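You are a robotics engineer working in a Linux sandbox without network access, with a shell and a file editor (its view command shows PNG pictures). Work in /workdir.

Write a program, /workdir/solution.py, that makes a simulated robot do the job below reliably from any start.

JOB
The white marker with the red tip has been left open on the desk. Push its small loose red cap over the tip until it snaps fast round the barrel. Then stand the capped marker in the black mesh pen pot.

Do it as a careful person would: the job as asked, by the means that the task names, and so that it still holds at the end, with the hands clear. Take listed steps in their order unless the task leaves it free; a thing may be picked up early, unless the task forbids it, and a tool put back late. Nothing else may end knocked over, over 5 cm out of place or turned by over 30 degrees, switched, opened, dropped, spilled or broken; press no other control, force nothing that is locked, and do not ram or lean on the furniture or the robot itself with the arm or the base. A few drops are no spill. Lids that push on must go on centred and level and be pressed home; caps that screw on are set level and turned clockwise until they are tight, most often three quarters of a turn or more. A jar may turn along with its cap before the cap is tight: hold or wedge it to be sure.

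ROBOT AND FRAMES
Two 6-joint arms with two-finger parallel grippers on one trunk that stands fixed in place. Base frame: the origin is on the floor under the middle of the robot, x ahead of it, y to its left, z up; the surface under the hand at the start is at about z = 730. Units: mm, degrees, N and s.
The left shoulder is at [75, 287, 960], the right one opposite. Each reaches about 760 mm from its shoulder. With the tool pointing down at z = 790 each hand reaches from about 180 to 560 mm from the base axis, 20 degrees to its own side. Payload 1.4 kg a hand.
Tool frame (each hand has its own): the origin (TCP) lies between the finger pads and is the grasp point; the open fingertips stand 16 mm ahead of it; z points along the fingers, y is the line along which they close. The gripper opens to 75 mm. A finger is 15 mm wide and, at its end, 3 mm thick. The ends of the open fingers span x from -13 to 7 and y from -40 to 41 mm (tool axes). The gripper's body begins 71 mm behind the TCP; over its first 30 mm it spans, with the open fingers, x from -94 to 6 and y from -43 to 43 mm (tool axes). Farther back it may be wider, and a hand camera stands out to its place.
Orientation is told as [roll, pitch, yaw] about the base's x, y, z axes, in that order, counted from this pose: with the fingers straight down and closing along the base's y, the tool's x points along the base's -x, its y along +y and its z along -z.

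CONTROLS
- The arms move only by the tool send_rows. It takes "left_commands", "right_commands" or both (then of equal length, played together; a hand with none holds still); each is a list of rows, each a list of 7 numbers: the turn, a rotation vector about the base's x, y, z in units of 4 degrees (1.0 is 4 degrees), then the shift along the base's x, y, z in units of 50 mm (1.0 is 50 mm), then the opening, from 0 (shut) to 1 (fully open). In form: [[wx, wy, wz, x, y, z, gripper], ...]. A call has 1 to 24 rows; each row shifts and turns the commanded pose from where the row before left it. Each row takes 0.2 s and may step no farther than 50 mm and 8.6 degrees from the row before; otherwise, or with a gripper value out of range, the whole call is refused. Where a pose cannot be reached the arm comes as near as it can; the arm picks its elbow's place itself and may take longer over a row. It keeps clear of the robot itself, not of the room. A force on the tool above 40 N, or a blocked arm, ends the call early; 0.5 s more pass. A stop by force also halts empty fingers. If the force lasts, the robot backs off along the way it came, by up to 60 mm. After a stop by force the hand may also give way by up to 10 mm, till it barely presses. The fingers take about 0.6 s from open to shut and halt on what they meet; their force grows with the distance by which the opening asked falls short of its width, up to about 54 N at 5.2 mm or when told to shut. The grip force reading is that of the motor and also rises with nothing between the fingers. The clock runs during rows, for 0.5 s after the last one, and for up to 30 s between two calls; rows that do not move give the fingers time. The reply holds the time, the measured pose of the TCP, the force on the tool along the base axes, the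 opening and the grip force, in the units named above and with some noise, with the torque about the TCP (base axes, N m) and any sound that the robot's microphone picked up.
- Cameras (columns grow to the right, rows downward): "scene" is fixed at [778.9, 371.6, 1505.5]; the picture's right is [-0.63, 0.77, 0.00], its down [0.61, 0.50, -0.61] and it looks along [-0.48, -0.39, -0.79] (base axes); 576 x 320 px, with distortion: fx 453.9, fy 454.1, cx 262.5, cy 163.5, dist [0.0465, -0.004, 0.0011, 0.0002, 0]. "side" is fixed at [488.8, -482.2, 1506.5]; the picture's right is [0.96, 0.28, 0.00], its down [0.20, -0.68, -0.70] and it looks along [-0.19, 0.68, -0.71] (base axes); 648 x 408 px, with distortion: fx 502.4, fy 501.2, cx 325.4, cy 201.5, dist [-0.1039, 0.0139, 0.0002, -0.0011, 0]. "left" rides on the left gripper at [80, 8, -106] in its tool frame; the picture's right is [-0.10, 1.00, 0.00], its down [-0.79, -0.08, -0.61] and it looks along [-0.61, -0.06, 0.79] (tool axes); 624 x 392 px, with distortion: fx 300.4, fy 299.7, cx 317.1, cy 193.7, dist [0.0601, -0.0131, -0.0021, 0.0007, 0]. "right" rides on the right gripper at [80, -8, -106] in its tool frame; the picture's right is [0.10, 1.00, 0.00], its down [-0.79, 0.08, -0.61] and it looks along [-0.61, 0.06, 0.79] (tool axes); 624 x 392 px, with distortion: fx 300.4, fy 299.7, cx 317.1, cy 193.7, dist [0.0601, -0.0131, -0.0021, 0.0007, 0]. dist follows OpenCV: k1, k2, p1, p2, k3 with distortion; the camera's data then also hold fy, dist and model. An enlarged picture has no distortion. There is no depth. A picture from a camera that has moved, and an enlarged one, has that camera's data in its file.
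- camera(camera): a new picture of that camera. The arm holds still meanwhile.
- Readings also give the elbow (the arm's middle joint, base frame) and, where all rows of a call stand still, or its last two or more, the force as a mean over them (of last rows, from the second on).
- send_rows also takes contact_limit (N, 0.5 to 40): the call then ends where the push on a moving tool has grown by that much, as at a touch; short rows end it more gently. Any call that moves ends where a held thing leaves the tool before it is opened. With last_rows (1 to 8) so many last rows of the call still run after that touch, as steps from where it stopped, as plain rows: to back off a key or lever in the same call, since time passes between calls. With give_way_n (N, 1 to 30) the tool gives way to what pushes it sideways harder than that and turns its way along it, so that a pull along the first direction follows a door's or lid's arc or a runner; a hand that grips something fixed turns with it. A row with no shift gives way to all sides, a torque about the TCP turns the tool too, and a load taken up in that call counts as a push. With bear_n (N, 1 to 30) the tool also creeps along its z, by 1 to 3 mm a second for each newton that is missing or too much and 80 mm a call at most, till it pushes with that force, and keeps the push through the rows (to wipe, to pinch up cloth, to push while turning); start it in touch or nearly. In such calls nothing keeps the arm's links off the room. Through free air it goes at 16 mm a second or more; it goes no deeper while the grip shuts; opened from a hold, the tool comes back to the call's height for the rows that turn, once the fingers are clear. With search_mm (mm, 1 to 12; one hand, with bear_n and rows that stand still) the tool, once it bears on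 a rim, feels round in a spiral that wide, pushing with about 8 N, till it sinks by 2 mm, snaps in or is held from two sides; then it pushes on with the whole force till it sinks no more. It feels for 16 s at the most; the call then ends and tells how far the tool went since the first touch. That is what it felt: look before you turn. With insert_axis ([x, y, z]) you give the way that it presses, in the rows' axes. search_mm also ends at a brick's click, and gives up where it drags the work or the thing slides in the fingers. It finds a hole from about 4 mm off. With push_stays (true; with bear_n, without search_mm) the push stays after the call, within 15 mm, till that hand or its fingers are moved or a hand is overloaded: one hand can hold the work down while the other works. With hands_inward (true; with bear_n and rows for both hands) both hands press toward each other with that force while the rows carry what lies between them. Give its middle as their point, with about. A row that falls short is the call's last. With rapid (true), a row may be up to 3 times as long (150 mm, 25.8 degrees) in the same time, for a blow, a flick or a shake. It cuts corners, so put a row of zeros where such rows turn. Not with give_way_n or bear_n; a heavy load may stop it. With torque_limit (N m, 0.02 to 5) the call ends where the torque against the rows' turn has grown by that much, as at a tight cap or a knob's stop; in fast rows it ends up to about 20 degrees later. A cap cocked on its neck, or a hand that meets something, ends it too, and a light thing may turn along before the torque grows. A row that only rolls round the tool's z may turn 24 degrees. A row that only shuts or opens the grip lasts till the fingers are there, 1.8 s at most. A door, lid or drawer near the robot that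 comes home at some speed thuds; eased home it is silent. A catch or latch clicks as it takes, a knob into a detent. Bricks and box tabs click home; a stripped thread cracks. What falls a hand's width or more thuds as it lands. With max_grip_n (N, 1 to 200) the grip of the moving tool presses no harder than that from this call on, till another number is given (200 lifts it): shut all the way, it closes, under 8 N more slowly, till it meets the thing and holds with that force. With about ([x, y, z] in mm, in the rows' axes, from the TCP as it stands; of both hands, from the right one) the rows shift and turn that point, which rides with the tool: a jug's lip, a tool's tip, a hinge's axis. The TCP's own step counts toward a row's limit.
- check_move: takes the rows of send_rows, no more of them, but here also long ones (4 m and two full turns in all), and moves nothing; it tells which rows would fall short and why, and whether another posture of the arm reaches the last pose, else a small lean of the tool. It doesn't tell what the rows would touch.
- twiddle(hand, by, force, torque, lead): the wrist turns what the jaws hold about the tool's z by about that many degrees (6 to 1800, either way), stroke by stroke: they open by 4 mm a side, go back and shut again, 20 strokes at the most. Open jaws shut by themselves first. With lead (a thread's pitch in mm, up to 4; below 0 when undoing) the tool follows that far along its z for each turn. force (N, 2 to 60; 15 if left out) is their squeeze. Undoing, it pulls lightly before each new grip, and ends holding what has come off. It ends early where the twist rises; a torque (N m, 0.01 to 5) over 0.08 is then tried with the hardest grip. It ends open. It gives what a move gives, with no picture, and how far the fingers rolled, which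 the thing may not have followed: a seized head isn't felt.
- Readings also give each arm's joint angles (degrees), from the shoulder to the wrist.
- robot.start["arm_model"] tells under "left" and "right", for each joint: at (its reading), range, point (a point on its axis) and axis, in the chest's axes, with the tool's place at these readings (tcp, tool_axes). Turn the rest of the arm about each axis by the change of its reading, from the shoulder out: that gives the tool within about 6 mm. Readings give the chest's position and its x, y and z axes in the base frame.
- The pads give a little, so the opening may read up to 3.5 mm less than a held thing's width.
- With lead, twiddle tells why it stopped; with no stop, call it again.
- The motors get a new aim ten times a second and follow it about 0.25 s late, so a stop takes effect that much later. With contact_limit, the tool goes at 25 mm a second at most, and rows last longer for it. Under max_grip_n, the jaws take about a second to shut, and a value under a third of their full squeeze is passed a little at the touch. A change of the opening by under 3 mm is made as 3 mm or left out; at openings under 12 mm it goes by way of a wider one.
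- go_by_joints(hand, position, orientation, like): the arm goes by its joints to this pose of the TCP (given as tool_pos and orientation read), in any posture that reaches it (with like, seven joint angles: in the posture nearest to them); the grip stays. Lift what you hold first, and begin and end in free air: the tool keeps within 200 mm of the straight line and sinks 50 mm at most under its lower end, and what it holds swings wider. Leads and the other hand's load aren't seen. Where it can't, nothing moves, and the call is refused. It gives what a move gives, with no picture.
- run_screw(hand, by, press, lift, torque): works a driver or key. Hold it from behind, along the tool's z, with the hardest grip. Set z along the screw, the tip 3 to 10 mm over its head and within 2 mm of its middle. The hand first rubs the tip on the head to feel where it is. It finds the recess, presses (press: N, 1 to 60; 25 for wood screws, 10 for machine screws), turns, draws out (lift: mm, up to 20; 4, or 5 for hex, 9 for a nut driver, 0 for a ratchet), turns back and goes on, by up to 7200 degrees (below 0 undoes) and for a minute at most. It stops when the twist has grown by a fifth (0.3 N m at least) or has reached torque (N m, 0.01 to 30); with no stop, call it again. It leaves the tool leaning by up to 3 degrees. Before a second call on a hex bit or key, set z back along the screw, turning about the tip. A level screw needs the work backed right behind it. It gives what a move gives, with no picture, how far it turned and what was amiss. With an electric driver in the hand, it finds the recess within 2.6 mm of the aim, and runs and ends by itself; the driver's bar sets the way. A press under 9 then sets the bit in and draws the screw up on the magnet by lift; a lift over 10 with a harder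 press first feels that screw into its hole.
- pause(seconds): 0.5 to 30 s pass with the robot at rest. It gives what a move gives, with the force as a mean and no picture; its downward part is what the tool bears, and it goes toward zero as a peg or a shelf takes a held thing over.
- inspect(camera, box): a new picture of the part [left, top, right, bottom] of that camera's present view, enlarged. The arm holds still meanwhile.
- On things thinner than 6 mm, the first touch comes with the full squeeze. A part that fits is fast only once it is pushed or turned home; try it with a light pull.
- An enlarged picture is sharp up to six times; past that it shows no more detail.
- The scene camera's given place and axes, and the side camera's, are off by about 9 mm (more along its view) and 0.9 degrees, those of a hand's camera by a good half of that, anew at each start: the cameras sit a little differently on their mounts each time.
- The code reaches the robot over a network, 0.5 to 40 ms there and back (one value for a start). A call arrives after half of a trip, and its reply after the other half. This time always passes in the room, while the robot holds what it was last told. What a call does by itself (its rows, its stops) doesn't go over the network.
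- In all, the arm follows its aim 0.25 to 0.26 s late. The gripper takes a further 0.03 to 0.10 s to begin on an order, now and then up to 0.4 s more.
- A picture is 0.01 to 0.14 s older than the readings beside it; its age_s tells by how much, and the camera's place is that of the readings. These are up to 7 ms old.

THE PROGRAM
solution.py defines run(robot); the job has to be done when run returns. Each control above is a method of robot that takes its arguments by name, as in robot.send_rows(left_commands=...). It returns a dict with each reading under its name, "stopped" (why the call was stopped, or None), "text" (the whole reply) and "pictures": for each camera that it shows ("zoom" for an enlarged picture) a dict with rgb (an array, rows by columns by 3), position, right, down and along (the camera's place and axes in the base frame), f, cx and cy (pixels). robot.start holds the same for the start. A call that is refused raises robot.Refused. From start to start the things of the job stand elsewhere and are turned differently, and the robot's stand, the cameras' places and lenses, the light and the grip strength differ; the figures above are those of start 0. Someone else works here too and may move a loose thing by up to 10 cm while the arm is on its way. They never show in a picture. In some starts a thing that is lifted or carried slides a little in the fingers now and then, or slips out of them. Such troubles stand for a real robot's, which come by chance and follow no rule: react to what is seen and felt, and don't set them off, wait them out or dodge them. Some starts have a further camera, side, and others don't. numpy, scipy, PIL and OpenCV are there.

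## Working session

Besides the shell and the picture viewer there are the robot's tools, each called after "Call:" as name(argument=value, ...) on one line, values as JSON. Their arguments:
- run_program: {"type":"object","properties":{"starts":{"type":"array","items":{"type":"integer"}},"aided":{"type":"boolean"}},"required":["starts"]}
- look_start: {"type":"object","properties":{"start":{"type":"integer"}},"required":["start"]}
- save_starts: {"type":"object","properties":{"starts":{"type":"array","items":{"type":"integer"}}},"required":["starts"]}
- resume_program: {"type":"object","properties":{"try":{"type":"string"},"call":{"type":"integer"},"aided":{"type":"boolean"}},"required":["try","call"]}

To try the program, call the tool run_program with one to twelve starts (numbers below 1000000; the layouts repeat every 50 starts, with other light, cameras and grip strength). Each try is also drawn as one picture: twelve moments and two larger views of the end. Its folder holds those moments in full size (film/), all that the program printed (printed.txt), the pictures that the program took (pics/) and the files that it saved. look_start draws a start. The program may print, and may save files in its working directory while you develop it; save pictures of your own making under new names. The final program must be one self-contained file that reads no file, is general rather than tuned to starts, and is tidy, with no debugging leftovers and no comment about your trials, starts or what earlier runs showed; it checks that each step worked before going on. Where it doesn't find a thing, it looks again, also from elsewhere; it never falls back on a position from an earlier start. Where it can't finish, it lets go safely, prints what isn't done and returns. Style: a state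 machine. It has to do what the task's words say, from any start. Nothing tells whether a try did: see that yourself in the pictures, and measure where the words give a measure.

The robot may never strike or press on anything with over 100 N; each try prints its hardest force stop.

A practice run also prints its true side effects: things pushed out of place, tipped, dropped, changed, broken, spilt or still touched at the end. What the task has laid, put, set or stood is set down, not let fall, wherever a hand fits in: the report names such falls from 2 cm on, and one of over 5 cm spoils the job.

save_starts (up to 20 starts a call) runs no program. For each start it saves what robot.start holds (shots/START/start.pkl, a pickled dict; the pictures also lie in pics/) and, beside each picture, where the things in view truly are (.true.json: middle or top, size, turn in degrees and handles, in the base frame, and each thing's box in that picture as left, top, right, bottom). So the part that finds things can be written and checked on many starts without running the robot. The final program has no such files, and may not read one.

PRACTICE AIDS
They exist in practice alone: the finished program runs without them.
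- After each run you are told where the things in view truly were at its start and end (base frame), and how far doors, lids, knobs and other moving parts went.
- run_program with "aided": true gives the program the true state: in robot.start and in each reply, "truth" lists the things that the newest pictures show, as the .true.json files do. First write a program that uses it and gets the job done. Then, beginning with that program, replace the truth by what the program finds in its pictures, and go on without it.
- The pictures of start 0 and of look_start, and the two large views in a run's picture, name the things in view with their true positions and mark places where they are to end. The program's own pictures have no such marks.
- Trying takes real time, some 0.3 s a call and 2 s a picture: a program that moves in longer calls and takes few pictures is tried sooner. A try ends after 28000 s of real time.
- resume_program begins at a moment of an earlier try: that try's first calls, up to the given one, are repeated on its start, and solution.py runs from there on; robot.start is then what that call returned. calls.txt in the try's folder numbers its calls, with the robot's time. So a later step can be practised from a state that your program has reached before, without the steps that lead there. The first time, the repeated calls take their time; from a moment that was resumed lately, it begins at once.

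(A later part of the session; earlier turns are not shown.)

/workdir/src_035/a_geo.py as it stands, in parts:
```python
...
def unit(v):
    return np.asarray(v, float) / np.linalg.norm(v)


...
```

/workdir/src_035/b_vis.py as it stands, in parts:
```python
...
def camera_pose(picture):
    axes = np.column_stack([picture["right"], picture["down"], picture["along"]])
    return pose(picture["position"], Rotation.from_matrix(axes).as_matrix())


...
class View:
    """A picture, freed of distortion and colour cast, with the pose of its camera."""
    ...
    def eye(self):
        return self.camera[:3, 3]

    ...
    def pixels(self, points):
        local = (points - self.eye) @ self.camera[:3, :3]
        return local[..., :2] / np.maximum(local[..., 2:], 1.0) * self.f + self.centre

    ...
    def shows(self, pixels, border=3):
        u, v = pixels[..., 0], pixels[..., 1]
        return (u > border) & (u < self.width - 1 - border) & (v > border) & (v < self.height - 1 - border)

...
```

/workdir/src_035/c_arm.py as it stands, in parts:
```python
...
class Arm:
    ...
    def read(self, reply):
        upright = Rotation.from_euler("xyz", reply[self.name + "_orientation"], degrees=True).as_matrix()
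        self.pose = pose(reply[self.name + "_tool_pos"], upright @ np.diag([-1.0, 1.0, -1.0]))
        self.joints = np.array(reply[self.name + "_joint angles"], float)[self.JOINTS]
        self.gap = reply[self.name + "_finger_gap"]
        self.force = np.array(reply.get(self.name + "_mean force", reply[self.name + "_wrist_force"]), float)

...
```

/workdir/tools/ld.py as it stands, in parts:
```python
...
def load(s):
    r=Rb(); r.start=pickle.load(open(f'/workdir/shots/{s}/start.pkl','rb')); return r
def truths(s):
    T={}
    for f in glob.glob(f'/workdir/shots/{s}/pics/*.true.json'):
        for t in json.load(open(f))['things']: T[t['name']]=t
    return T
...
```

Call:
run_program(starts=[115,116,117,118,119,120,121,122,123,124,125,126])

```text
start 115: the program ran to its end; ended at 301 s after 268 calls; force stops 0; side effects: none; picture: runs/037_start115/film.png
truly, at the start (base frame, mm): marker middle [366.0, 29.0, 739.0], turned -90.0 degrees; pen pot middle [594.0, 191.0, 779.0], turned -137.0 degrees; ink pad lid middle [360.0, 290.0, 742.0], turned to -0.0 degrees (shut 0.0, open 170.0); ink pad middle [364.0, 290.0, 735.0], turned -90.0 degrees; marker cap middle [450.0, -132.0, 750.0], turned -90.0 degrees; dial middle [550.0, -70.0, 778.0], turned to 0.0 degrees (shut 0.0, open 355.0); headphones middle [400.0, -370.0, 767.0], turned -70.0 degrees; kitchen timer middle [550.0, -70.0, 747.0], turned -90.0 degrees; desk bell middle [340.0, 510.0, 761.0], turned -90.0 degrees
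truly, at the end (base frame, mm): marker middle [595.0, 180.0, 797.0], turned -124.0 degrees; pen pot middle [594.0, 191.0, 779.0], turned -137.0 degrees; marker cap middle [596.0, 179.0, 849.0], turned -52.0 degrees; dial middle [550.0, -70.0, 778.0], turned to 0.0 degrees (shut 0.0, open 355.0); pencil middle [580.0, -250.0, 734.0], turned -80.0 degrees; headphones middle [400.0, -370.0, 767.0], turned -70.0 degrees; eraser middle [560.0, -330.0, 736.0], turned -65.0 degrees; ink pad lid middle [360.0, 290.0, 742.0], turned to -0.0 degrees (shut 0.0, open 170.0); kitchen timer middle [550.0, -70.0, 747.0], turned -90.0 degrees; ink pad middle [364.0, 290.0, 735.0], turned -90.0 degrees; calculator middle [670.0, -400.0, 740.0], turned -98.0 degrees; hole punch lever middle [780.0, -191.0, 788.0], turned to -0.0 degrees (shut 0.0, open 16.0); rubber stamp middle [750.0, 230.0, 769.0], turned 0.0 degrees; stapler arm middle [761.0, -10.0, 771.0], turned to -0.0 degrees (shut 0.0, open 9.0); hole punch middle [790.0, -190.0, 749.0], turned -85.0 degrees; loan card middle [500.0, -550.0, 730.0], turned -90.0 degrees
truly, parts that move: ink pad lid turns from 0 (shut) to 170 (open) degrees: -0 at the start, -0 to -0 on the way, -0 at the end; dial turns from 0 (shut) to 355 (open) degrees: 0 at the start, 0 to 0 on the way, 0 at the end; hole punch lever turns from 0 (shut) to 16 (open) degrees: -0 at the start, -0 to -0 on the way, -0 at the end; stapler arm turns from 0 (shut) to 9 (open) degrees: -0 at the start, -0 to -0 on the way, -0 at the end
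Done: the capped marker stands in the pot.

start 116: the program ran to its end; ended at 193 s after 178 calls; force stops 0; side effects: none; picture: runs/037_start116/film.png
truly, at the start (base frame, mm): marker middle [317.0, 29.0, 739.0], turned -90.0 degrees; pen pot middle [562.0, 169.0, 779.0], turned -101.0 degrees; marker cap middle [400.0, -132.0, 750.0], turned -90.0 degrees; ink pad lid middle [310.0, 290.0, 742.0], turned to -0.0 degrees (shut 0.0, open 170.0); ink pad middle [314.0, 290.0, 735.0], turned -90.0 degrees; dial middle [500.0, -70.0, 778.0], turned to 0.0 degrees (shut 0.0, open 355.0); kitchen timer middle [500.0, -70.0, 747.0], turned -90.0 degrees; headphones middle [350.0, -370.0, 767.0], turned -70.0 degrees; pencil middle [530.0, -250.0, 734.0], turned -80.0 degrees; eraser middle [510.0, -330.0, 736.0], turned -65.0 degrees
truly, at the end (base frame, mm): marker middle [572.0, 171.0, 797.0], turned -2.0 degrees; pen pot middle [562.0, 169.0, 779.0], turned -101.0 degrees; dial middle [500.0, -70.0, 778.0], turned to 0.0 degrees (shut 0.0, open 355.0); kitchen timer middle [500.0, -70.0, 747.0], turned -90.0 degrees; marker cap middle [572.0, 170.0, 849.0], turned -65.0 degrees; pencil middle [530.0, -250.0, 734.0], turned -80.0 degrees; ink pad lid middle [310.0, 290.0, 742.0], turned to -0.0 degrees (shut 0.0, open 170.0); ink pad middle [314.0, 290.0, 735.0], turned -90.0 degrees; stapler arm middle [711.0, -10.0, 771.0], turned to -0.0 degrees (shut 0.0, open 9.0); hole punch lever middle [730.0, -191.0, 788.0], turned to -0.0 degrees (shut 0.0, open 16.0); eraser middle [510.0, -330.0, 736.0], turned -65.0 degrees; stapler middle [710.0, -10.0, 746.0], turned -10.0 degrees; hole punch middle [740.0, -190.0, 749.0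], turned -85.0 degrees; headphones middle [350.0, -370.0, 767.0], turned -70.0 degrees; calculator middle [620.0, -400.0, 740.0], turned -98.0 degrees; rubber stamp middle [700.0, 230.0, 769.0], turned 0.0 degrees
truly, parts that move: ink pad lid turns from 0 (shut) to 170 (open) degrees: -0 at the start, -0 to -0 on the way, -0 at the end; dial turns from 0 (shut) to 355 (open) degrees: 0 at the start, 0 to 0 on the way, 0 at the end; hole punch lever turns from 0 (shut) to 16 (open) degrees: -0 at the start, -0 to -0 on the way, -0 at the end; stapler arm turns from 0 (shut) to 9 (open) degrees: -0 at the start, -0 to -0 on the way, -0 at the end
Done: the capped marker stands in the pot.

start 117: the program ran to its end; ended at 173 s after 145 calls; force stops 0; side effects: none; picture: runs/037_start117/film.png
truly, at the start (base frame, mm): marker middle [367.0, 29.0, 739.0], turned -90.0 degrees; pen pot middle [467.0, 107.0, 779.0], turned 17.0 degrees; marker cap middle [450.0, -132.0, 750.0], turned -90.0 degrees; ink pad lid middle [360.0, 290.0, 742.0], turned to -0.0 degrees (shut 0.0, open 170.0); ink pad middle [364.0, 290.0, 735.0], turned -90.0 degrees; dial middle [550.0, -70.0, 778.0], turned to 0.0 degrees (shut 0.0, open 355.0); kitchen timer middle [550.0, -70.0, 747.0], turned -90.0 degrees; headphones middle [400.0, -370.0, 767.0], turned -70.0 degrees
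truly, at the end (base frame, mm): marker middle [483.0, 98.0, 797.0], turned -29.0 degrees; pen pot middle [468.0, 108.0, 779.0], turned 17.0 degrees; marker cap middle [493.0, 88.0, 847.0], turned -106.0 degrees; headphones middle [400.0, -370.0, 767.0], turned -70.0 degrees; ink pad lid middle [360.0, 290.0, 742.0], turned to -0.0 degrees (shut 0.0, open 170.0); dial middle [550.0, -70.0, 778.0], turned to 0.0 degrees (shut 0.0, open 355.0); ink pad middle [364.0, 290.0, 735.0], turned -90.0 degrees; pencil middle [580.0, -250.0, 734.0], turned -80.0 degrees; eraser middle [560.0, -330.0, 736.0], turned -65.0 degrees; kitchen timer middle [550.0, -70.0, 747.0], turned -90.0 degrees; loan card middle [350.0, -550.0, 730.0], turned -90.0 degrees; calculator middle [670.0, -400.0, 740.0], turned -98.0 degrees; loan card middle [500.0, -550.0, 730.0], turned -90.0 degrees; hole punch lever middle [780.0, -191.0, 788.0], turned to -0.0 degrees (shut 0.0, open 16.0)
truly, parts that move: ink pad lid turns from 0 (shut) to 170 (open) degrees: -0 at the start, -0 to -0 on the way, -0 at the end; dial turns from 0 (shut) to 355 (open) degrees: 0 at the start, 0 to 0 on the way, 0 at the end; hole punch lever turns from 0 (shut) to 16 (open) degrees: -0 at the start, -0 to -0 on the way, -0 at the end; stapler arm turns from 0 (shut) to 9 (open) degrees: -0 at the start, -0 to -0 on the way, -0 at the end
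Done: the capped marker stands in the pot.

start 118: the program ran to its end; ended at 211 s after 175 calls; force stops 0; side effects: none; picture: runs/037_start118/film.png
truly, at the start (base frame, mm): marker middle [367.0, 29.0, 739.0], turned -90.0 degrees; pen pot middle [622.0, 42.0, 779.0], turned -167.0 degrees; marker cap middle [450.0, -132.0, 750.0], turned -90.0 degrees; ink pad lid middle [360.0, 290.0, 742.0], turned to -0.0 degrees (shut 0.0, open 170.0); ink pad middle [364.0, 290.0, 735.0], turned -90.0 degrees; dial middle [550.0, -70.0, 778.0], turned to 0.0 degrees (shut 0.0, open 355.0); headphones middle [400.0, -370.0, 767.0], turned -70.0 degrees; kitchen timer middle [550.0, -70.0, 747.0], turned -90.0 degrees
truly, at the end (base frame, mm): marker middle [626.0, 39.0, 797.0], turned 72.0 degrees; pen pot middle [622.0, 42.0, 779.0], turned -167.0 degrees; dial middle [550.0, -70.0, 778.0], turned to 0.0 degrees (shut 0.0, open 355.0); marker cap middle [627.0, 37.0, 849.0], turned -70.0 degrees; kitchen timer middle [550.0, -70.0, 747.0], turned -90.0 degrees; pencil middle [580.0, -250.0, 734.0], turned -80.0 degrees; eraser middle [560.0, -330.0, 736.0], turned -65.0 degrees; hole punch lever middle [780.0, -191.0, 788.0], turned to -0.0 degrees (shut 0.0, open 16.0); headphones middle [400.0, -370.0, 767.0], turned -70.0 degrees; stapler arm middle [761.0, -10.0, 771.0], turned to -0.0 degrees (shut 0.0, open 9.0); hole punch middle [790.0, -190.0, 749.0], turned -85.0 degrees; calculator middle [670.0, -400.0, 740.0], turned -98.0 degrees; ink pad lid middle [360.0, 290.0, 742.0], turned to -0.0 degrees (shut 0.0, open 170.0); stapler middle [760.0, -10.0, 746.0], turned -10.0 degrees; ink pad middle [364.0, 290.0, 735.0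], turned -90.0 degrees; rubber stamp middle [750.0, 230.0, 769.0], turned 0.0 degrees
truly, parts that move: ink pad lid turns from 0 (shut) to 170 (open) degrees: -0 at the start, -0 to -0 on the way, -0 at the end; dial turns from 0 (shut) to 355 (open) degrees: 0 at the start, 0 to 0 on the way, 0 at the end; hole punch lever turns from 0 (shut) to 16 (open) degrees: -0 at the start, -0 to -0 on the way, -0 at the end; stapler arm turns from 0 (shut) to 9 (open) degrees: -0 at the start, -0 to -0 on the way, -0 at the end
Done: the capped marker stands in the pot.

start 119: the program ran to its end; ended at 175 s after 150 calls; force stops 0; side effects: none; picture: runs/037_start119/film.png
truly, at the start (base frame, mm): marker middle [317.0, 79.0, 739.0], turned -90.0 degrees; pen pot middle [516.0, 284.0, 779.0], turned 91.0 degrees; marker cap middle [400.0, -82.0, 750.0], turned -90.0 degrees; ink pad lid middle [310.0, 340.0, 742.0], turned to -0.0 degrees (shut 0.0, open 170.0); ink pad middle [314.0, 340.0, 735.0], turned -90.0 degrees; dial middle [500.0, -20.0, 778.0], turned to 0.0 degrees (shut 0.0, open 355.0); kitchen timer middle [500.0, -20.0, 747.0], turned -90.0 degrees; headphones middle [350.0, -320.0, 767.0], turned -70.0 degrees; pencil middle [530.0, -200.0, 734.0], turned -80.0 degrees; eraser middle [510.0, -280.0, 736.0], turned -65.0 degrees; desk bell middle [290.0, 560.0, 761.0], turned -90.0 degrees
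truly, at the end (base frame, mm): marker middle [526.0, 308.0, 797.0], turned 44.0 degrees; pen pot middle [516.0, 284.0, 779.0], turned 91.0 degrees; marker cap middle [527.0, 307.0, 849.0], turned -80.0 degrees; ink pad lid middle [310.0, 340.0, 742.0], turned to -0.0 degrees (shut 0.0, open 170.0); ink pad middle [314.0, 340.0, 735.0], turned -90.0 degrees; dial middle [500.0, -20.0, 778.0], turned to 0.0 degrees (shut 0.0, open 355.0); kitchen timer middle [500.0, -20.0, 747.0], turned -90.0 degrees; headphones middle [350.0, -320.0, 767.0], turned -70.0 degrees; pencil middle [530.0, -200.0, 734.0], turned -80.0 degrees; eraser middle [510.0, -280.0, 736.0], turned -65.0 degrees
truly, parts that move: ink pad lid turns from 0 (shut) to 170 (open) degrees: -0 at the start, -0 to -0 on the way, -0 at the end; dial turns from 0 (shut) to 355 (open) degrees: 0 at the start, 0 to 0 on the way, 0 at the end; hole punch lever turns from 0 (shut) to 16 (open) degrees: -0 at the start, -0 to -0 on the way, -0 at the end; stapler arm turns from 0 (shut) to 9 (open) degrees: -0 at the start, -0 to -0 on the way, -0 at the end
Done: the capped marker stands in the pot.

start 120: the program ran to its end; ended at 171 s after 135 calls; force stops 0; side effects: none; picture: runs/037_start120/film.png
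truly, at the start (base frame, mm): marker middle [366.0, -21.0, 739.0], turned -90.0 degrees; pen pot middle [622.0, 4.0, 779.0], turned 3.0 degrees; marker cap middle [450.0, -182.0, 750.0], turned -90.0 degrees; ink pad lid middle [360.0, 240.0, 742.0], turned to -0.0 degrees (shut 0.0, open 170.0); ink pad middle [364.0, 240.0, 735.0], turned -90.0 degrees; dial middle [550.0, -120.0, 778.0], turned to 0.0 degrees (shut 0.0, open 355.0); kitchen timer middle [550.0, -120.0, 747.0], turned -90.0 degrees; headphones middle [400.0, -420.0, 767.0], turned -70.0 degrees; pencil middle [580.0, -300.0, 734.0], turned -80.0 degrees; eraser middle [560.0, -380.0, 736.0], turned -65.0 degrees
truly, at the end (base frame, mm): marker middle [627.0, 8.0, 797.0], turned -20.0 degrees; pen pot middle [622.0, 4.0, 779.0], turned 3.0 degrees; dial middle [550.0, -120.0, 778.0], turned to 0.0 degrees (shut 0.0, open 355.0); kitchen timer middle [550.0, -120.0, 747.0], turned -90.0 degrees; marker cap middle [628.0, 8.0, 849.0], turned 22.0 degrees; pencil middle [580.0, -300.0, 734.0], turned -80.0 degrees; eraser middle [560.0, -380.0, 736.0], turned -65.0 degrees; hole punch lever middle [780.0, -241.0, 788.0], turned to -0.0 degrees (shut 0.0, open 16.0); stapler arm middle [761.0, -60.0, 771.0], turned to -0.0 degrees (shut 0.0, open 9.0); headphones middle [400.0, -420.0, 767.0], turned -70.0 degrees; ink pad lid middle [360.0, 240.0, 742.0], turned to -0.0 degrees (shut 0.0, open 170.0); ink pad middle [364.0, 240.0, 735.0], turned -90.0 degrees; stapler middle [760.0, -60.0, 746.0], turned -10.0 degrees; hole punch middle [790.0, -240.0, 749.0], turned -85.0 degrees; calculator middle [670.0, -450.0, 740.0], turned -98.0 degrees; rubber stamp middle [750.0, 180.0, 769.0],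 turned 0.0 degrees
truly, parts that move: ink pad lid turns from 0 (shut) to 170 (open) degrees: -0 at the start, -0 to -0 on the way, -0 at the end; dial turns from 0 (shut) to 355 (open) degrees: 0 at the start, 0 to 0 on the way, 0 at the end; hole punch lever turns from 0 (shut) to 16 (open) degrees: -0 at the start, -0 to -0 on the way, -0 at the end; stapler arm turns from 0 (shut) to 9 (open) degrees: -0 at the start, -0 to -0 on the way, -0 at the end; top desk drawer slides from 0 (shut) to 525 (open) mm: 0 at the start, 0 to 0 on the way, 0 at the end
Done: the capped marker stands in the pot.

start 121: the program ran to its end; ended at 226 s after 212 calls; force stops 0; side effects: none; picture: runs/037_start121/film.png
truly, at the start (base frame, mm): marker middle [366.0, 79.0, 739.0], turned -90.0 degrees; pen pot middle [476.0, 270.0, 779.0], turned -65.0 degrees; headphones middle [400.0, -320.0, 767.0], turned -70.0 degrees; eraser middle [560.0, -280.0, 736.0], turned -65.0 degrees; loan card middle [350.0, -500.0, 730.0], turned -90.0 degrees; pencil middle [580.0, -200.0, 734.0], turned -80.0 degrees; marker cap middle [450.0, -82.0, 750.0], turned -90.0 degrees; loan card middle [500.0, -500.0, 730.0], turned -90.0 degrees; calculator middle [670.0, -350.0, 740.0], turned -98.0 degrees; ink pad lid middle [360.0, 340.0, 742.0], turned to -0.0 degrees (shut 0.0, open 170.0); dial middle [550.0, -20.0, 778.0], turned to 0.0 degrees (shut 0.0, open 355.0); ink pad middle [364.0, 340.0, 735.0], turned -90.0 degrees; kitchen timer middle [550.0, -20.0, 747.0], turned -90.0 degrees; hole punch lever middle [780.0, -141.0, 788.0], turned to -0.0 degrees (shut 0.0, open 16.0); desk lamp middle [721.0, -520.0, 958.0], turned -115.0 degrees
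truly, at the end (base frame, mm): marker middle [484.0, 266.0, 797.0], turned -91.0 degrees; pen pot middle [476.0, 270.0, 779.0], turned -65.0 degrees; dial middle [550.0, -20.0, 778.0], turned to 0.0 degrees (shut 0.0, open 355.0); marker cap middle [485.0, 265.0, 849.0], turned -49.0 degrees; kitchen timer middle [550.0, -20.0, 747.0], turned -90.0 degrees; ink pad lid middle [360.0, 340.0, 742.0], turned to -0.0 degrees (shut 0.0, open 170.0); ink pad middle [364.0, 340.0, 735.0], turned -90.0 degrees; pencil middle [580.0, -200.0, 734.0], turned -80.0 degrees; eraser middle [560.0, -280.0, 736.0], turned -65.0 degrees; stapler arm middle [761.0, 40.0, 771.0], turned to -0.0 degrees (shut 0.0, open 9.0); headphones middle [400.0, -320.0, 767.0], turned -70.0 degrees; hole punch lever middle [780.0, -141.0, 788.0], turned to -0.0 degrees (shut 0.0, open 16.0); stapler middle [760.0, 40.0, 746.0], turned -10.0 degrees; hole punch middle [790.0, -140.0, 749.0], turned -85.0 degrees; calculator middle [670.0, -350.0, 740.0], turned -98.0 degrees; desk bell middle [340.0, 560.0, 761.0], turned -90.0 degrees
truly, parts that move: ink pad lid turns from 0 (shut) to 170 (open) degrees: -0 at the start, -0 to -0 on the way, -0 at the end; dial turns from 0 (shut) to 355 (open) degrees: 0 at the start, 0 to 0 on the way, 0 at the end; hole punch lever turns from 0 (shut) to 16 (open) degrees: -0 at the start, -0 to -0 on the way, -0 at the end; stapler arm turns from 0 (shut) to 9 (open) degrees: -0 at the start, -0 to -0 on the way, -0 at the end
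Done: the capped marker stands in the pot.

start 122: the program ran to its end; ended at 240 s after 200 calls; force stops 0; side effects: none; picture: runs/037_start122/film.png
truly, at the start (base frame, mm): marker middle [366.0, -21.0, 739.0], turned -90.0 degrees; pen pot middle [486.0, 174.0, 779.0], turned -150.0 degrees; ink pad lid middle [360.0, 240.0, 742.0], turned to -0.0 degrees (shut 0.0, open 170.0); ink pad middle [364.0, 240.0, 735.0], turned -90.0 degrees; marker cap middle [450.0, -182.0, 750.0], turned -90.0 degrees; dial middle [550.0, -120.0, 778.0], turned to 0.0 degrees (shut 0.0, open 355.0); kitchen timer middle [550.0, -120.0, 747.0], turned -90.0 degrees; headphones middle [400.0, -420.0, 767.0], turned -70.0 degrees
truly, at the end (base frame, mm): marker middle [492.0, 173.0, 797.0], turned -162.0 degrees; pen pot middle [486.0, 174.0, 779.0], turned -150.0 degrees; marker cap middle [493.0, 172.0, 849.0], turned -56.0 degrees; ink pad lid middle [360.0, 240.0, 742.0], turned to -0.0 degrees (shut 0.0, open 170.0); ink pad middle [364.0, 240.0, 735.0], turned -90.0 degrees; dial middle [550.0, -120.0, 778.0], turned to 0.0 degrees (shut 0.0, open 355.0); kitchen timer middle [550.0, -120.0, 747.0], turned -90.0 degrees; desk bell middle [340.0, 460.0, 761.0], turned -90.0 degrees
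truly, parts that move: ink pad lid turns from 0 (shut) to 170 (open) degrees: -0 at the start, -0 to -0 on the way, -0 at the end; dial turns from 0 (shut) to 355 (open) degrees: 0 at the start, 0 to 0 on the way, 0 at the end; hole punch lever turns from 0 (shut) to 16 (open) degrees: -0 at the start, -0 to -0 on the way, -0 at the end; stapler arm turns from 0 (shut) to 9 (open) degrees: -0 at the start, -0 to -0 on the way, -0 at the end
Done: the capped marker stands in the pot.

start 123: the program ran to its end; ended at 191 s after 173 calls; force stops 0; side effects: none; picture: runs/037_start123/film.png
truly, at the start (base frame, mm): marker middle [367.0, 79.0, 739.0], turned -90.0 degrees; pen pot middle [528.0, 257.0, 779.0], turned 143.0 degrees; ink pad lid middle [360.0, 340.0, 742.0], turned to -0.0 degrees (shut 0.0, open 170.0); ink pad middle [364.0, 340.0, 735.0], turned -90.0 degrees; marker cap middle [450.0, -82.0, 750.0], turned -90.0 degrees; headphones middle [400.0, -320.0, 767.0], turned -70.0 degrees; dial middle [550.0, -20.0, 778.0], turned to 0.0 degrees (shut 0.0, open 355.0); kitchen timer middle [550.0, -20.0, 747.0], turned -90.0 degrees; desk bell middle [340.0, 560.0, 761.0], turned -90.0 degrees; pencil middle [580.0, -200.0, 734.0], turned -80.0 degrees; eraser middle [560.0, -280.0, 736.0], turned -65.0 degrees
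truly, at the end (base frame, mm): marker middle [538.0, 256.0, 797.0], turned 177.0 degrees; pen pot middle [528.0, 257.0, 779.0], turned 143.0 degrees; marker cap middle [539.0, 255.0, 849.0], turned -49.0 degrees; ink pad lid middle [360.0, 340.0, 742.0], turned to -0.0 degrees (shut 0.0, open 170.0); ink pad middle [364.0, 340.0, 735.0], turned -90.0 degrees; dial middle [550.0, -20.0, 778.0], turned to 0.0 degrees (shut 0.0, open 355.0); headphones middle [400.0, -320.0, 767.0], turned -70.0 degrees; pencil middle [580.0, -200.0, 734.0], turned -80.0 degrees; kitchen timer middle [550.0, -20.0, 747.0], turned -90.0 degrees; eraser middle [560.0, -280.0, 736.0], turned -65.0 degrees; hole punch lever middle [780.0, -141.0, 788.0], turned to -0.0 degrees (shut 0.0, open 16.0); calculator middle [670.0, -350.0, 740.0], turned -98.0 degrees; hole punch middle [790.0, -140.0, 749.0], turned -85.0 degrees; loan card middle [500.0, -500.0, 730.0], turned -90.0 degrees; desk bell middle [340.0, 560.0, 761.0], turned -90.0 degrees; stapler arm middle [761.0, 40.0, 771.0], turned to -0.0 degrees (shut 0.0, open 9.0)
truly, parts that move: ink pad lid turns from 0 (shut) to 170 (open) degrees: -0 at the start, -0 to -0 on the way, -0 at the end; dial turns from 0 (shut) to 355 (open) degrees: 0 at the start, 0 to 0 on the way, 0 at the end; hole punch lever turns from 0 (shut) to 16 (open) degrees: -0 at the start, -0 to -0 on the way, -0 at the end; stapler arm turns from 0 (shut) to 9 (open) degrees: -0 at the start, -0 to -0 on the way, -0 at the end
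Done: the capped marker stands in the pot.

start 124: the program ran to its end; ended at 175 s after 144 calls; force stops 0; side effects: none; picture: runs/037_start124/film.png
truly, at the start (base frame, mm): marker middle [416.0, -21.0, 739.0], turned -90.0 degrees; pen pot middle [722.0, 90.0, 779.0], turned 50.0 degrees; ink pad lid middle [410.0, 240.0, 742.0], turned to -0.0 degrees (shut 0.0, open 170.0); ink pad middle [414.0, 240.0, 735.0], turned -90.0 degrees; marker cap middle [500.0, -182.0, 750.0], turned -90.0 degrees; dial middle [600.0, -120.0, 778.0], turned to 0.0 degrees (shut 0.0, open 355.0); desk bell middle [390.0, 460.0, 761.0], turned -90.0 degrees; kitchen timer middle [600.0, -120.0, 747.0], turned -90.0 degrees; headphones middle [450.0, -420.0, 767.0], turned -70.0 degrees
truly, at the end (base frame, mm): marker middle [732.0, 92.0, 797.0], turned -10.0 degrees; pen pot middle [721.0, 91.0, 779.0], turned 51.0 degrees; dial middle [600.0, -120.0, 778.0], turned to 0.0 degrees (shut 0.0, open 355.0); marker cap middle [733.0, 92.0, 849.0], turned 21.0 degrees; kitchen timer middle [600.0, -120.0, 747.0], turned -90.0 degrees; ink pad lid middle [410.0, 240.0, 742.0], turned to -0.0 degrees (shut 0.0, open 170.0); ink pad middle [414.0, 240.0, 735.0], turned -90.0 degrees; headphones middle [450.0, -420.0, 767.0], turned -70.0 degrees; stapler arm middle [811.0, -60.0, 771.0], turned to -0.0 degrees (shut 0.0, open 9.0); pencil middle [630.0, -300.0, 734.0], turned -80.0 degrees; rubber stamp middle [800.0, 180.0, 769.0], turned 0.0 degrees; eraser middle [610.0, -380.0, 736.0], turned -65.0 degrees; stapler middle [810.0, -60.0, 746.0], turned -10.0 degrees
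truly, parts that move: ink pad lid turns from 0 (shut) to 170 (open) degrees: -0 at the start, -0 to -0 on the way, -0 at the end; dial turns from 0 (shut) to 355 (open) degrees: 0 at the start, 0 to 0 on the way, 0 at the end; hole punch lever turns from 0 (shut) to 16 (open) degrees: -0 at the start, -0 to -0 on the way, -0 at the end; stapler arm turns from 0 (shut) to 9 (open) degrees: -0 at the start, -0 to -0 on the way, -0 at the end
Done: the capped marker stands in the pot.

start 125: the program ran to its end; ended at 170 s after 139 calls; force stops 0; side effects: none; picture: runs/037_start125/film.png
truly, at the start (base frame, mm): marker middle [366.0, -21.0, 739.0], turned -90.0 degrees; pen pot middle [471.0, 130.0, 779.0], turned -140.0 degrees; ink pad lid middle [360.0, 240.0, 742.0], turned to -0.0 degrees (shut 0.0, open 170.0); marker cap middle [450.0, -182.0, 750.0], turned -90.0 degrees; ink pad middle [364.0, 240.0, 735.0], turned -90.0 degrees; dial middle [550.0, -120.0, 778.0], turned to 0.0 degrees (shut 0.0, open 355.0); kitchen timer middle [550.0, -120.0, 747.0], turned -90.0 degrees; headphones middle [400.0, -420.0, 767.0], turned -70.0 degrees
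truly, at the end (base frame, mm): marker middle [476.0, 122.0, 797.0], turned 68.0 degrees; pen pot middle [471.0, 130.0, 779.0], turned -140.0 degrees; marker cap middle [477.0, 121.0, 849.0], turned -71.0 degrees; ink pad lid middle [360.0, 240.0, 742.0], turned to -0.0 degrees (shut 0.0, open 170.0); ink pad middle [364.0, 240.0, 735.0], turned -90.0 degrees; dial middle [550.0, -120.0, 778.0], turned to 0.0 degrees (shut 0.0, open 355.0); kitchen timer middle [550.0, -120.0, 747.0], turned -90.0 degrees; headphones middle [400.0, -420.0, 767.0], turned -70.0 degrees; pencil middle [580.0, -300.0, 734.0], turned -80.0 degrees; eraser middle [560.0, -380.0, 736.0], turned -65.0 degrees; desk bell middle [340.0, 460.0, 761.0], turned -90.0 degrees; hole punch lever middle [780.0, -241.0, 788.0], turned to -0.0 degrees (shut 0.0, open 16.0)
truly, parts that move: ink pad lid turns from 0 (shut) to 170 (open) degrees: -0 at the start, -0 to -0 on the way, -0 at the end; dial turns from 0 (shut) to 355 (open) degrees: 0 at the start, 0 to 0 on the way, 0 at the end; hole punch lever turns from 0 (shut) to 16 (open) degrees: -0 at the start, -0 to -0 on the way, -0 at the end; stapler arm turns from 0 (shut) to 9 (open) degrees: -0 at the start, -0 to -0 on the way, -0 at the end
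Done: the capped marker stands in the pot.

start 126: the program ran to its end; ended at 185 s after 152 calls; force stops 0; side effects: none; picture: runs/037_start126/film.png
truly, at the start (base frame, mm): marker middle [416.0, 29.0, 739.0], turned -90.0 degrees; pen pot middle [522.0, 143.0, 779.0], turned 130.0 degrees; marker cap middle [500.0, -132.0, 750.0], turned -90.0 degrees; ink pad lid middle [410.0, 290.0, 742.0], turned to -0.0 degrees (shut 0.0, open 170.0); ink pad middle [414.0, 290.0, 735.0], turned -90.0 degrees; headphones middle [450.0, -370.0, 767.0], turned -70.0 degrees; dial middle [600.0, -70.0, 778.0], turned to 0.0 degrees (shut 0.0, open 355.0); kitchen timer middle [600.0, -70.0, 747.0], turned -90.0 degrees
truly, at the end (base frame, mm): marker middle [528.0, 139.0, 797.0], turned -25.0 degrees; pen pot middle [522.0, 143.0, 779.0], turned 130.0 degrees; marker cap middle [529.0, 138.0, 849.0], turned -71.0 degrees; ink pad lid middle [410.0, 290.0, 742.0], turned to -0.0 degrees (shut 0.0, open 170.0); ink pad middle [414.0, 290.0, 735.0], turned -90.0 degrees; dial middle [600.0, -70.0, 778.0], turned to 0.0 degrees (shut 0.0, open 355.0); kitchen timer middle [600.0, -70.0, 747.0], turned -90.0 degrees; headphones middle [450.0, -370.0, 767.0], turned -70.0 degrees
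truly, parts that move: ink pad lid turns from 0 (shut) to 170 (open) degrees: -0 at the start, -0 to -0 on the way, -0 at the end; dial turns from 0 (shut) to 355 (open) degrees: 0 at the start, 0 to 0 on the way, 0 at the end; hole punch lever turns from 0 (shut) to 16 (open) degrees: -0 at the start, -0 to -0 on the way, -0 at the end; stapler arm turns from 0 (shut) to 9 (open) degrees: -0 at the start, -0 to -0 on the way, -0 at the end
Done: the capped marker stands in the pot.
```

```bash
cd /workdir && python3 tools/rep.py 12; grep -n -A22 "SETBACK the marker slid" runs/036_start107/log.txt | cut -c1-220
```

```text
037_start115 | Done | sight [0.03, 0.44] joint [0.95, 0.97] snap 10.0 pot 0.92 0.91 0.88 0.78  over 1.0/-3 | left 0.98 [  5. -10. 116.] 3
     take_marker SETBACK the marker is no longer where it was seen
     take_marker held marker 0.96 0.83 moved [ -1.6   0.3 -10.3] 40.5 in tool [12.2  0.5 14.9] [ 0.94 -0.01 -0.35]
     take_marker SETBACK the marker slid in the fingers
     take_marker held marker 1.0 0.97 moved [-10.5   0.   -9.8] 46.5 in tool [10.2  0.2  6.6] [ 0.55 -0.01 -0.83]
     take_marker SETBACK the marker slid in the fingers
     line_up SETBACK the tip was not seen in front of the cap
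     take_capped SHORT 26 [ -4.  12. -23.] [ 55.4  42.8  78.6  59.9 104.4 -94.4]
037_start116 | Done | sight [0.78, 0.82] joint [0.89, 0.89] snap 10.0 pot 0.86 0.93 0.87 0.79  over 0.85/3 | left 0.92 [ 14.   3. 117.] 3
     take_marker STOP stopped in row 7 (left hand): the held thing left the tool; the commanded pose is now the measured one
     take_marker SETBACK the marker slipped out of the fingers
     take_marker STOP stopped in row 7 (left hand): the held thing left the tool; the commanded pose is now the measured one
     take_marker SETBACK the marker slipped out of the fingers
037_start117 | Done | sight [0.0, 0.88] joint [0.91, 0.84] snap 10.0 pot 0.89 0.86 0.89 0.84  over 0.93/4 | left 0.94 [ 16. -18. 123.] 6
     take_marker SETBACK the marker is no longer where it was seen
     turn_round SHORT 25 [  1.  -0. -25.] [38.3 35.7 92.8 53.  80.4 87.7]
037_start118 | Done | sight [0.84, 0.92] joint [0.96, 0.95, 0.97, 0.97, 0.92, 0.94] snap 10.0 pot 0.81 0.9 0.82 0.73  over 1.0/1 | left 0.92 [  8.  -3. 117.] 2
     take_marker held marker 1.0 0.04 moved [ 0.7  0.1 -5.6] 11.4 in tool [16.4 -0.   5.7] [ 0.98  0.   -0.19]
     slide_on SETBACK the cap caught on the tip
     turn_round SHORT 22 [ -3.   4. -22.] [38.4 47.1 69.  61.8 98.  63.1]
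037_start119 | Done | sight [0.65, 0.83] joint [0.87, 0.88] snap 10.0 pot 0.9 0.88 0.86 0.79 0.81 0.82  over 0.74/14 0.76/2 | left 0.66 [ 48.  -1. 130.] 27 ; right 0.47 [  1. -42. 105.] 23 ; scene 0.94 [ 12.  20. 122.] 4
037_start120 | Done | sight [0.86, 0.87] joint [0.95, 0.84] snap 10.0 pot 0.8 0.88 0.84 0.77  over 0.98/4 | left 0.91 [ 10.   4. 116.] 3
037_start121 | Done | sight [0.0, 0.87] joint [0.9, 0.88] snap 13.0 pot 0.77 0.89 0.88 0.81  over 0.98/4 | left 0.87 [ 14.  -2. 116.] 7
     take_marker SETBACK the marker is no longer where it was seen
     take_marker held marker 1.0 0.67 moved [-2.6  0.2 -5.4] 27.9 in tool [13.5  0.1 10.5] [ 0.88 -0.   -0.47]
     take_marker SETBACK the marker slid in the fingers
     take_capped STOP stopped in row 8 (left hand): the held thing left the tool; the commanded pose is now the measured one
     take_capped SETBACK the capped marker slipped out of the fingers
037_start122 | Done | sight [0.0, 0.82] joint [0.91, 0.92, 0.94, 0.95] snap 10.0 pot 0.86 0.84 0.88 0.82  over 1.0/-4 | left 0.98 [ 12.   0. 115.] 5
     take_marker SETBACK the marker is no longer where it was seen
     line_up held marker 0.96 0.67 moved [-3.6  0.1 -8.9] 29.6 in tool [11.6  0.4  6.3] [ 0.87  0.   -0.49]
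     line_up SETBACK the marker slid in the fingers
037_start123 | Done | sight [0.0, 0.8] joint [0.91, 0.94, 0.91, 0.9, 0.92] snap 13.0 pot 0.73 0.88 0.87 0.81  over 0.94/5 | left 0.94 [ 17.   2. 115.] 5
     take_marker SETBACK the marker is no longer where it was seen
037_start124 | Done | sight [0.86, 0.94] joint [0.96, 0.96] snap 10.0 pot 0.89 0.83 0.89 0.85  over 0.77/10 0.83/3 | left 0.95 [ 15.   1. 117.] 4
     turn_round SHORT 22 [ -5.   5. -21.] [36.6 52.  59.9 65.9 99.4 66.4]
     lower SHORT 24 [ -4.   2. -23.] [ 17.3  46.2  95.2 -31.1  90.6   0.2]
037_start125 | Done | sight [0.84, 0.91] joint [0.89, 0.88, 0.88] snap 10.0 pot 0.84 0.87 0.89 0.82  over 0.96/4 | left 0.97 [ 18.  -8. 111.] 11
037_start126 | Done | sight [0.0, 0.88] joint [0.92, 0.85] snap 10.0 pot 0.92 0.89 0.9 0.83  over 0.92/11 0.86/1 | left 0.88 [ 16.  -3. 113.] 9
     take_marker SETBACK the marker is no longer where it was seen
     turn_round SHORT 24 [ -5.   4. -24.] [ 37.4  52.9  58.8  64.1 104.2  67. ]
28:SETBACK the marker slid in the fingers
29-== recover 57.3
30-== choose 58.0
31-== take_marker 58.0
32-grip -2.44 (array([-0.79, -0.  ,  0.61]), 15)
33-SETBACK the marker lies where no hand can take it
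34-== recover 58.0
35-== choose 58.7
36-== take_marker 58.7
37-recognise marker [368. -29. 744.] ['0.87/0.11', '0.34/0.02', '0.28/0.04', '0.38/0.00'] [-1.   -0.   -0.01]
38-recognise marker [ 533. -342.  744.] ['0.33/0.17', '0.08/0.02', '0.46/0.04', '0.29/0.28'] [-0.31  0.95  0.02]
39-recognise marker [ 468. -172.  744.] ['0.26/0.07', '0.28/0.02', '0.36/0.00', '0.28/0.00'] [-0.92  0.39 -0.01]
40-recognise marker [372. -16. 744.] ['0.95/0.86', '0.21/0.06', '0.20/0.09', '0.22/0.05'] [-1.   -0.01 -0.02]
41-grip 0.9 (array([-1.  , -0.01, -0.02]), 10)
42-sight marker 0.97 0.27 moved [-9.  -1.8 -2.7] 1.9 in tool [ 12.9   3.4 143.7] [ 0.97  0.01 -0.23]
43-sight marker 0.96 0.26 moved [ 1.5 -0.2  3.6] 1.0 in tool [ 8.7 -1.1 68.7] [ 0.98  0.01 -0.19]
44-sight marker 0.0 0.13 moved [ 0.  -1.6  0.1] 0.3 in tool [13.1 -2.4 29.1] [ 0.98  0.01 -0.17]
45-SETBACK the marker is no longer where it was seen
46-== recover 65.5
47-== choose 69.4
48-== take_marker 69.4
49-recognise marker [421.  -7. 744.] ['1.00/0.80', '0.47/0.00', '0.38/0.01', '0.21/0.03'] [-0.8  -0.6   0.02]
50-grip 0.74 (array([-0.8 , -0.6 ,  0.02]), 10)
```

```bash
cd /workdir && cat tools/ld.py src/z_dbg.py; ls shots | tr '\n' ' '; cat > tools/t30.py <<'E'
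exec(open('/workdir/tools/ld.py').read())
import os
for s in sorted(map(int,os.listdir('/workdir/shots')))[:60]:
    try: st=load(s)
    except Exception as e: continue
    T=truths(s)
    print(s, type(T), list(T)[:3] if s==0 else '') if s==0 else None
    break
E
python3 tools/t30.py
```

```text
import sys,json,pickle,glob,os; sys.path.insert(0,'/workdir/tools'); from mont import mont
for f in sorted(glob.glob('/workdir/src/*.py')): exec(compile(open(f).read(),f,'exec'))
class Rb: pass
def load(s):
    r=Rb(); r.start=pickle.load(open(f'/workdir/shots/{s}/start.pkl','rb')); return r
def truths(s):
    T={}
    for f in glob.glob(f'/workdir/shots/{s}/pics/*.true.json'):
        for t in json.load(open(f))['things']: T[t['name']]=t
    return T
def loadv(f):
    d=pickle.load(open(f,'rb')); pic=dict(d['pic']); pic['rgb']=cv2.imdecode(pic.pop('png'),1)
    v=View(pic,d['camera']); v.fingers=d['fingers']
    SH={s.name:s for s in (MARKER,CAP,CAPPED,POT)}; SH["barrel"]=CAPPED
    return v,[Body(SH[b[0]],b[1],fit=b[2],barrel_fit=b[3]) for b in d['bodies']]
np.set_printoptions(suppress=True, linewidth=200, legacy="1.25")  #dbg
DBG = {"n": 0, "robot": None}  #dbg
def note(*a):  #dbg
    with open("log.txt", "a") as f: print(*a, file=f)  #dbg
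def show(tag, view, bodies):  #dbg
    if view is None: return  #dbg
    im = np.ascontiguousarray(view.raw[..., ::-1]).copy()  #dbg
    for b in bodies:  #dbg
        if b is None: continue  #dbg
        _, px, _, kinds = outline(view, b, [o for o in bodies if o is not None and o is not b])  #dbg
        for (u, v), k in zip(px, kinds): cv2.circle(im, (int(round(u)), int(round(v))), 0, (0, 255, 0) if k else (255, 255, 0), -1)  #dbg
    for P in view.fingers: cv2.polylines(im, [np.rint(P).astype(np.int32)], True, (120, 60, 0), 1)  #dbg
    cv2.putText(im, tag + " " + " ".join(f"{b.fit:.2f}/{b.barrel_fit:.2f}" for b in bodies if b), (3, 380 if im.shape[0] > 385 else 310), 0, 0.5, (255, 255, 255), 1)  #dbg
    DBG["n"] += 1  #dbg
    cv2.imwrite(f"v{DBG['n']:03d}_{tag}.jpg", im, [cv2.IMWRITE_JPEG_QUALITY, 90])  #dbg
    pic = {k: v for k, v in view.picture.items() if k != "rgb"}  #dbg
    pic["png"] = cv2.imencode(".png", np.ascontiguousarray(view.picture["rgb"]))[1]  #dbg
    pickle.dump(dict(pic=pic, camera=view.camera, fingers=view.fingers, bodies=[(b.shape.name, b.pose, b.fit, b.barrel_fit) for b in bodies if b]), open(f"v{DBG['n']:03d}_{tag}.pkl", "wb"))  #dbg
def fault(job, name):  #dbg
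    DBG[name] = DBG.get(name, 0) + 1  #dbg
    what = FAULTS.get((name, DBG[name]))  #dbg
    if what: note("FAULT", what)  #dbg
    if what in ("left", "right"):  #dbg
        arm = job.rig.arms[what]  #dbg
        job.rig.robot.send_rows(**{what + "_commands": [[0, 0, 0, 0, 0, 0, 0.45]] * 2})  #dbg
        job.rig.grip(arm, 0)  #dbg
    if what == "quit": job.setbacks = 99; raise Setback("forced")  #dbg
    if what == "pot": job.pot = job.pot + heading(job.pot[0] * 37) * 90  #dbg
FAULTS = {}  #dbg
0 1 10 11 12 13 14 15 16 17 18 19 2 20 21 22 23 24 25 26 27 28 29 3 30 31 32 33 34 35 36 37 38 39 4 40 41 42 43 44 45 46 47 48 49 5 50 51 52 53 54 55 56 57 58 59 6 7 8 9 0 <class 'dict'> ['marker', 'pen pot', 'marker cap']
```

```bash
cd /workdir && cat > tools/t30.py <<'E'
exec(open('/workdir/tools/ld.py').read())
for s in range(0,60,2):
    st=load(s).start; T=truths(s)
    if 'pen pot' not in T: print(s,'nopot'); continue
    p=np.array(T['pen pot']['centre'],float); p[2]=730
    out=[]
    for n in ('scene','side'):
        if n not in st['pictures']: continue
        pic=st['pictures'][n]; v=View(pic,camera_pose(pic))
        d=p+[0,0,130]-v.eye
        px=v.pixels(np.array([p,p+[0,0,97],p+[0,0,210]]))
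        out.append(f"{n} eye {v.eye.round()} az {math.degrees(math.atan2(d[1],d[0])):.0f} el {math.degrees(math.asin(unit(d)[2])):.0f} vis {v.shows(px).astype(int)}")
    print(s,p[:2],'Raz',round(math.degrees(math.atan2(p[1]+287,p[0]-75)))+15,' | '.join(out))
E
python3 tools/t30.py
```

```text
0 [565. 198.] Raz 60 scene eye [ 779.  372. 1506.] az -141 el -67 vis [1 1 1] | side eye [ 489. -482. 1506.] az 84 el -43 vis [1 1 1]
2 [630.  76.] Raz 48 scene eye [1060.  210. 1434.] az -163 el -52 vis [1 1 1] | side eye [ 478. -466. 1434.] az 74 el -46 vis [1 1 1]
4 [621. 153.] Raz 54 scene eye [ 359.  483. 1567.] az -52 el -59 vis [1 1 1] | side eye [ 718. -614. 1819.] az 97 el -51 vis [1 1 1]
6 [626.  30.] Raz 45 scene eye [ 235.  493. 1448.] az -50 el -44 vis [1 1 1] | side eye [ 127. -556. 1449.] az 50 el -37 vis [1 1 1]
8 [649. 217.] Raz 56 scene eye [ 858. -334. 1478.] az 111 el -46 vis [1 1 1] | side eye [ 882.  256. 1554.] az -171 el -71 vis [1 1 1]
10 [458. 180.] Raz 66 scene eye [ 921.  125. 1350.] az 173 el -46 vis [1 1 1] | side eye [ 617. -454. 1441.] az 104 el -42 vis [1 1 1]
12 [459. 156.] Raz 64 scene eye [ 867. -280. 1301.] az 133 el -36 vis [1 1 1] | side eye [ 234. -626. 1302.] az 74 el -28 vis [1 1 1]
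14 [465. 176.] Raz 65 scene eye [ 732.  233. 1522.] az -168 el -68 vis [1 1 1] | side eye [ 558.  779. 1686.] az -99 el -54 vis [1 1 1]
16 [562. 169.] Raz 58 scene eye [ 592. -405. 1538.] az 93 el -50 vis [1 1 1] | side eye [1062.  120. 1805.] az 174 el -62 vis [1 1 1]
18 [622.  42.] Raz 46 scene eye [ 929.  333. 1348.] az -137 el -49 vis [0 1 1] | side eye [ 922. -371. 1348.] az 126 el -44 vis [1 1 1]
20 [622.   4.] Raz 43 scene eye [ 955.  -68. 1449.] az 168 el -60 vis [1 1 1] | side eye [ 416.  517. 1442.] az -68 el -46 vis [1 1 1]
22 [486. 174.] Raz 63 scene eye [ 723.  194. 1554.] az -175 el -71 vis [1 1 1] | side eye [1039.  775. 2021.] az -133 el -55 vis [1 1 1]
24 [722.  90.] Raz 45 scene eye [ 576.  427. 1578.] az -67 el -63 vis [1 1 1] | side eye [1021. -137. 1491.] az 143 el -59 vis [1 1 1]
26 [522. 143.] Raz 59 scene eye [1259. -221. 1503.] az 154 el -38 vis [1 1 1] | side eye [ 312.  564. 1417.] az -63 el -50 vis [1 1 1]
28 [684. 101.] Raz 48 scene eye [ 921. -424. 1370.] az 114 el -42 vis [1 1 1] | side eye [1022.  294. 1369.] az -150 el -53 vis [1 1 1]
30 [565.  93.] Raz 53 scene eye [ 858. -430. 1296.] az 119 el -36 vis [1 1 1] | side eye [ 159. -611. 1297.] az 60 el -28 vis [1 1 1]
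32 [628. 247.] Raz 59 scene eye [ 923. -373. 1374.] az 115 el -37 vis [1 1 1] | side eye [1000.  376. 1373.] az -161 el -53 vis [1 1 1]
34 [643.  39.] Raz 45 scene eye [ 610.  350. 1568.] az -84 el -66 vis [1 1 1] | side eye [ 699. -378. 1570.] az 98 el -59 vis [1 1 1]
36 [640. 238.] Raz 58 scene eye [ 536. -600. 1369.] az 83 el -31 vis [1 1 1] | side eye [1077.  -98. 1369.] az 142 el -43 vis [1 1 1]
38 [530. 152.] Raz 59 scene eye [ 807. -394. 1354.] az 117 el -39 vis [1 1 1] | side eye [ 904.  304. 1849.] az -158 el -68 vis [1 1 1]
40 [535. 163.] Raz 59 scene eye [ 794. -136. 1544.] az 131 el -60 vis [1 1 1] | side eye [ 210. -429. 1545.] az 61 el -45 vis [1 1 1]
42 [557.  83.] Raz 53 scene eye [ 350.  618. 1572.] az -69 el -51 vis [1 1 1] | side eye [ 984.  -32. 1405.] az 165 el -51 vis [1 1 1]
44 [506. 142.] Raz 60 scene eye [ 816. -263. 1432.] az 127 el -48 vis [1 1 1] | side eye [ 584.  436. 1498.] az -105 el -65 vis [1 1 1]
46 [524. 152.] Raz 59 scene eye [ 322.  476. 1513.] az -58 el -60 vis [1 1 1] | side eye [ 431. -464. 1485.] az 81 el -45 vis [1 1 1]
48 [660.  88.] Raz 48 scene eye [ 898.  337. 1446.] az -134 el -60 vis [1 1 1] | side eye [ 793. -584. 1341.] az 101 el -35 vis [1 1 1]
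50 [565. 198.] Raz 60 scene eye [ 865. -366. 1364.] az 118 el -38 vis [1 1 1] | side eye [ 923.  362. 1363.] az -155 el -52 vis [1 1 1]
52 [630.  76.] Raz 48 scene eye [ 905. -390. 1370.] az 121 el -43 vis [1 1 1] | side eye [ 368.  566. 1407.] az -62 el -45 vis [1 1 1]
54 [621. 153.] Raz 54 scene eye [1219.  -24. 1712.] az 163 el -54 vis [1 1 1] | side eye [ 775. -402. 1474.] az 105 el -47 vis [1 1 1]
56 [626.  30.] Raz 45 scene eye [ 995. -368. 1309.] az 133 el -40 vis [1 1 1] | side eye [ 620.  370. 1534.] az -89 el -63 vis [1 1 1]
58 [649. 217.] Raz 56 scene eye [1022.  376. 1348.] az -157 el -50 vis [0 1 1] | side eye [ 962. -361. 1349.] az 118 el -37 vis [1 1 1]
```

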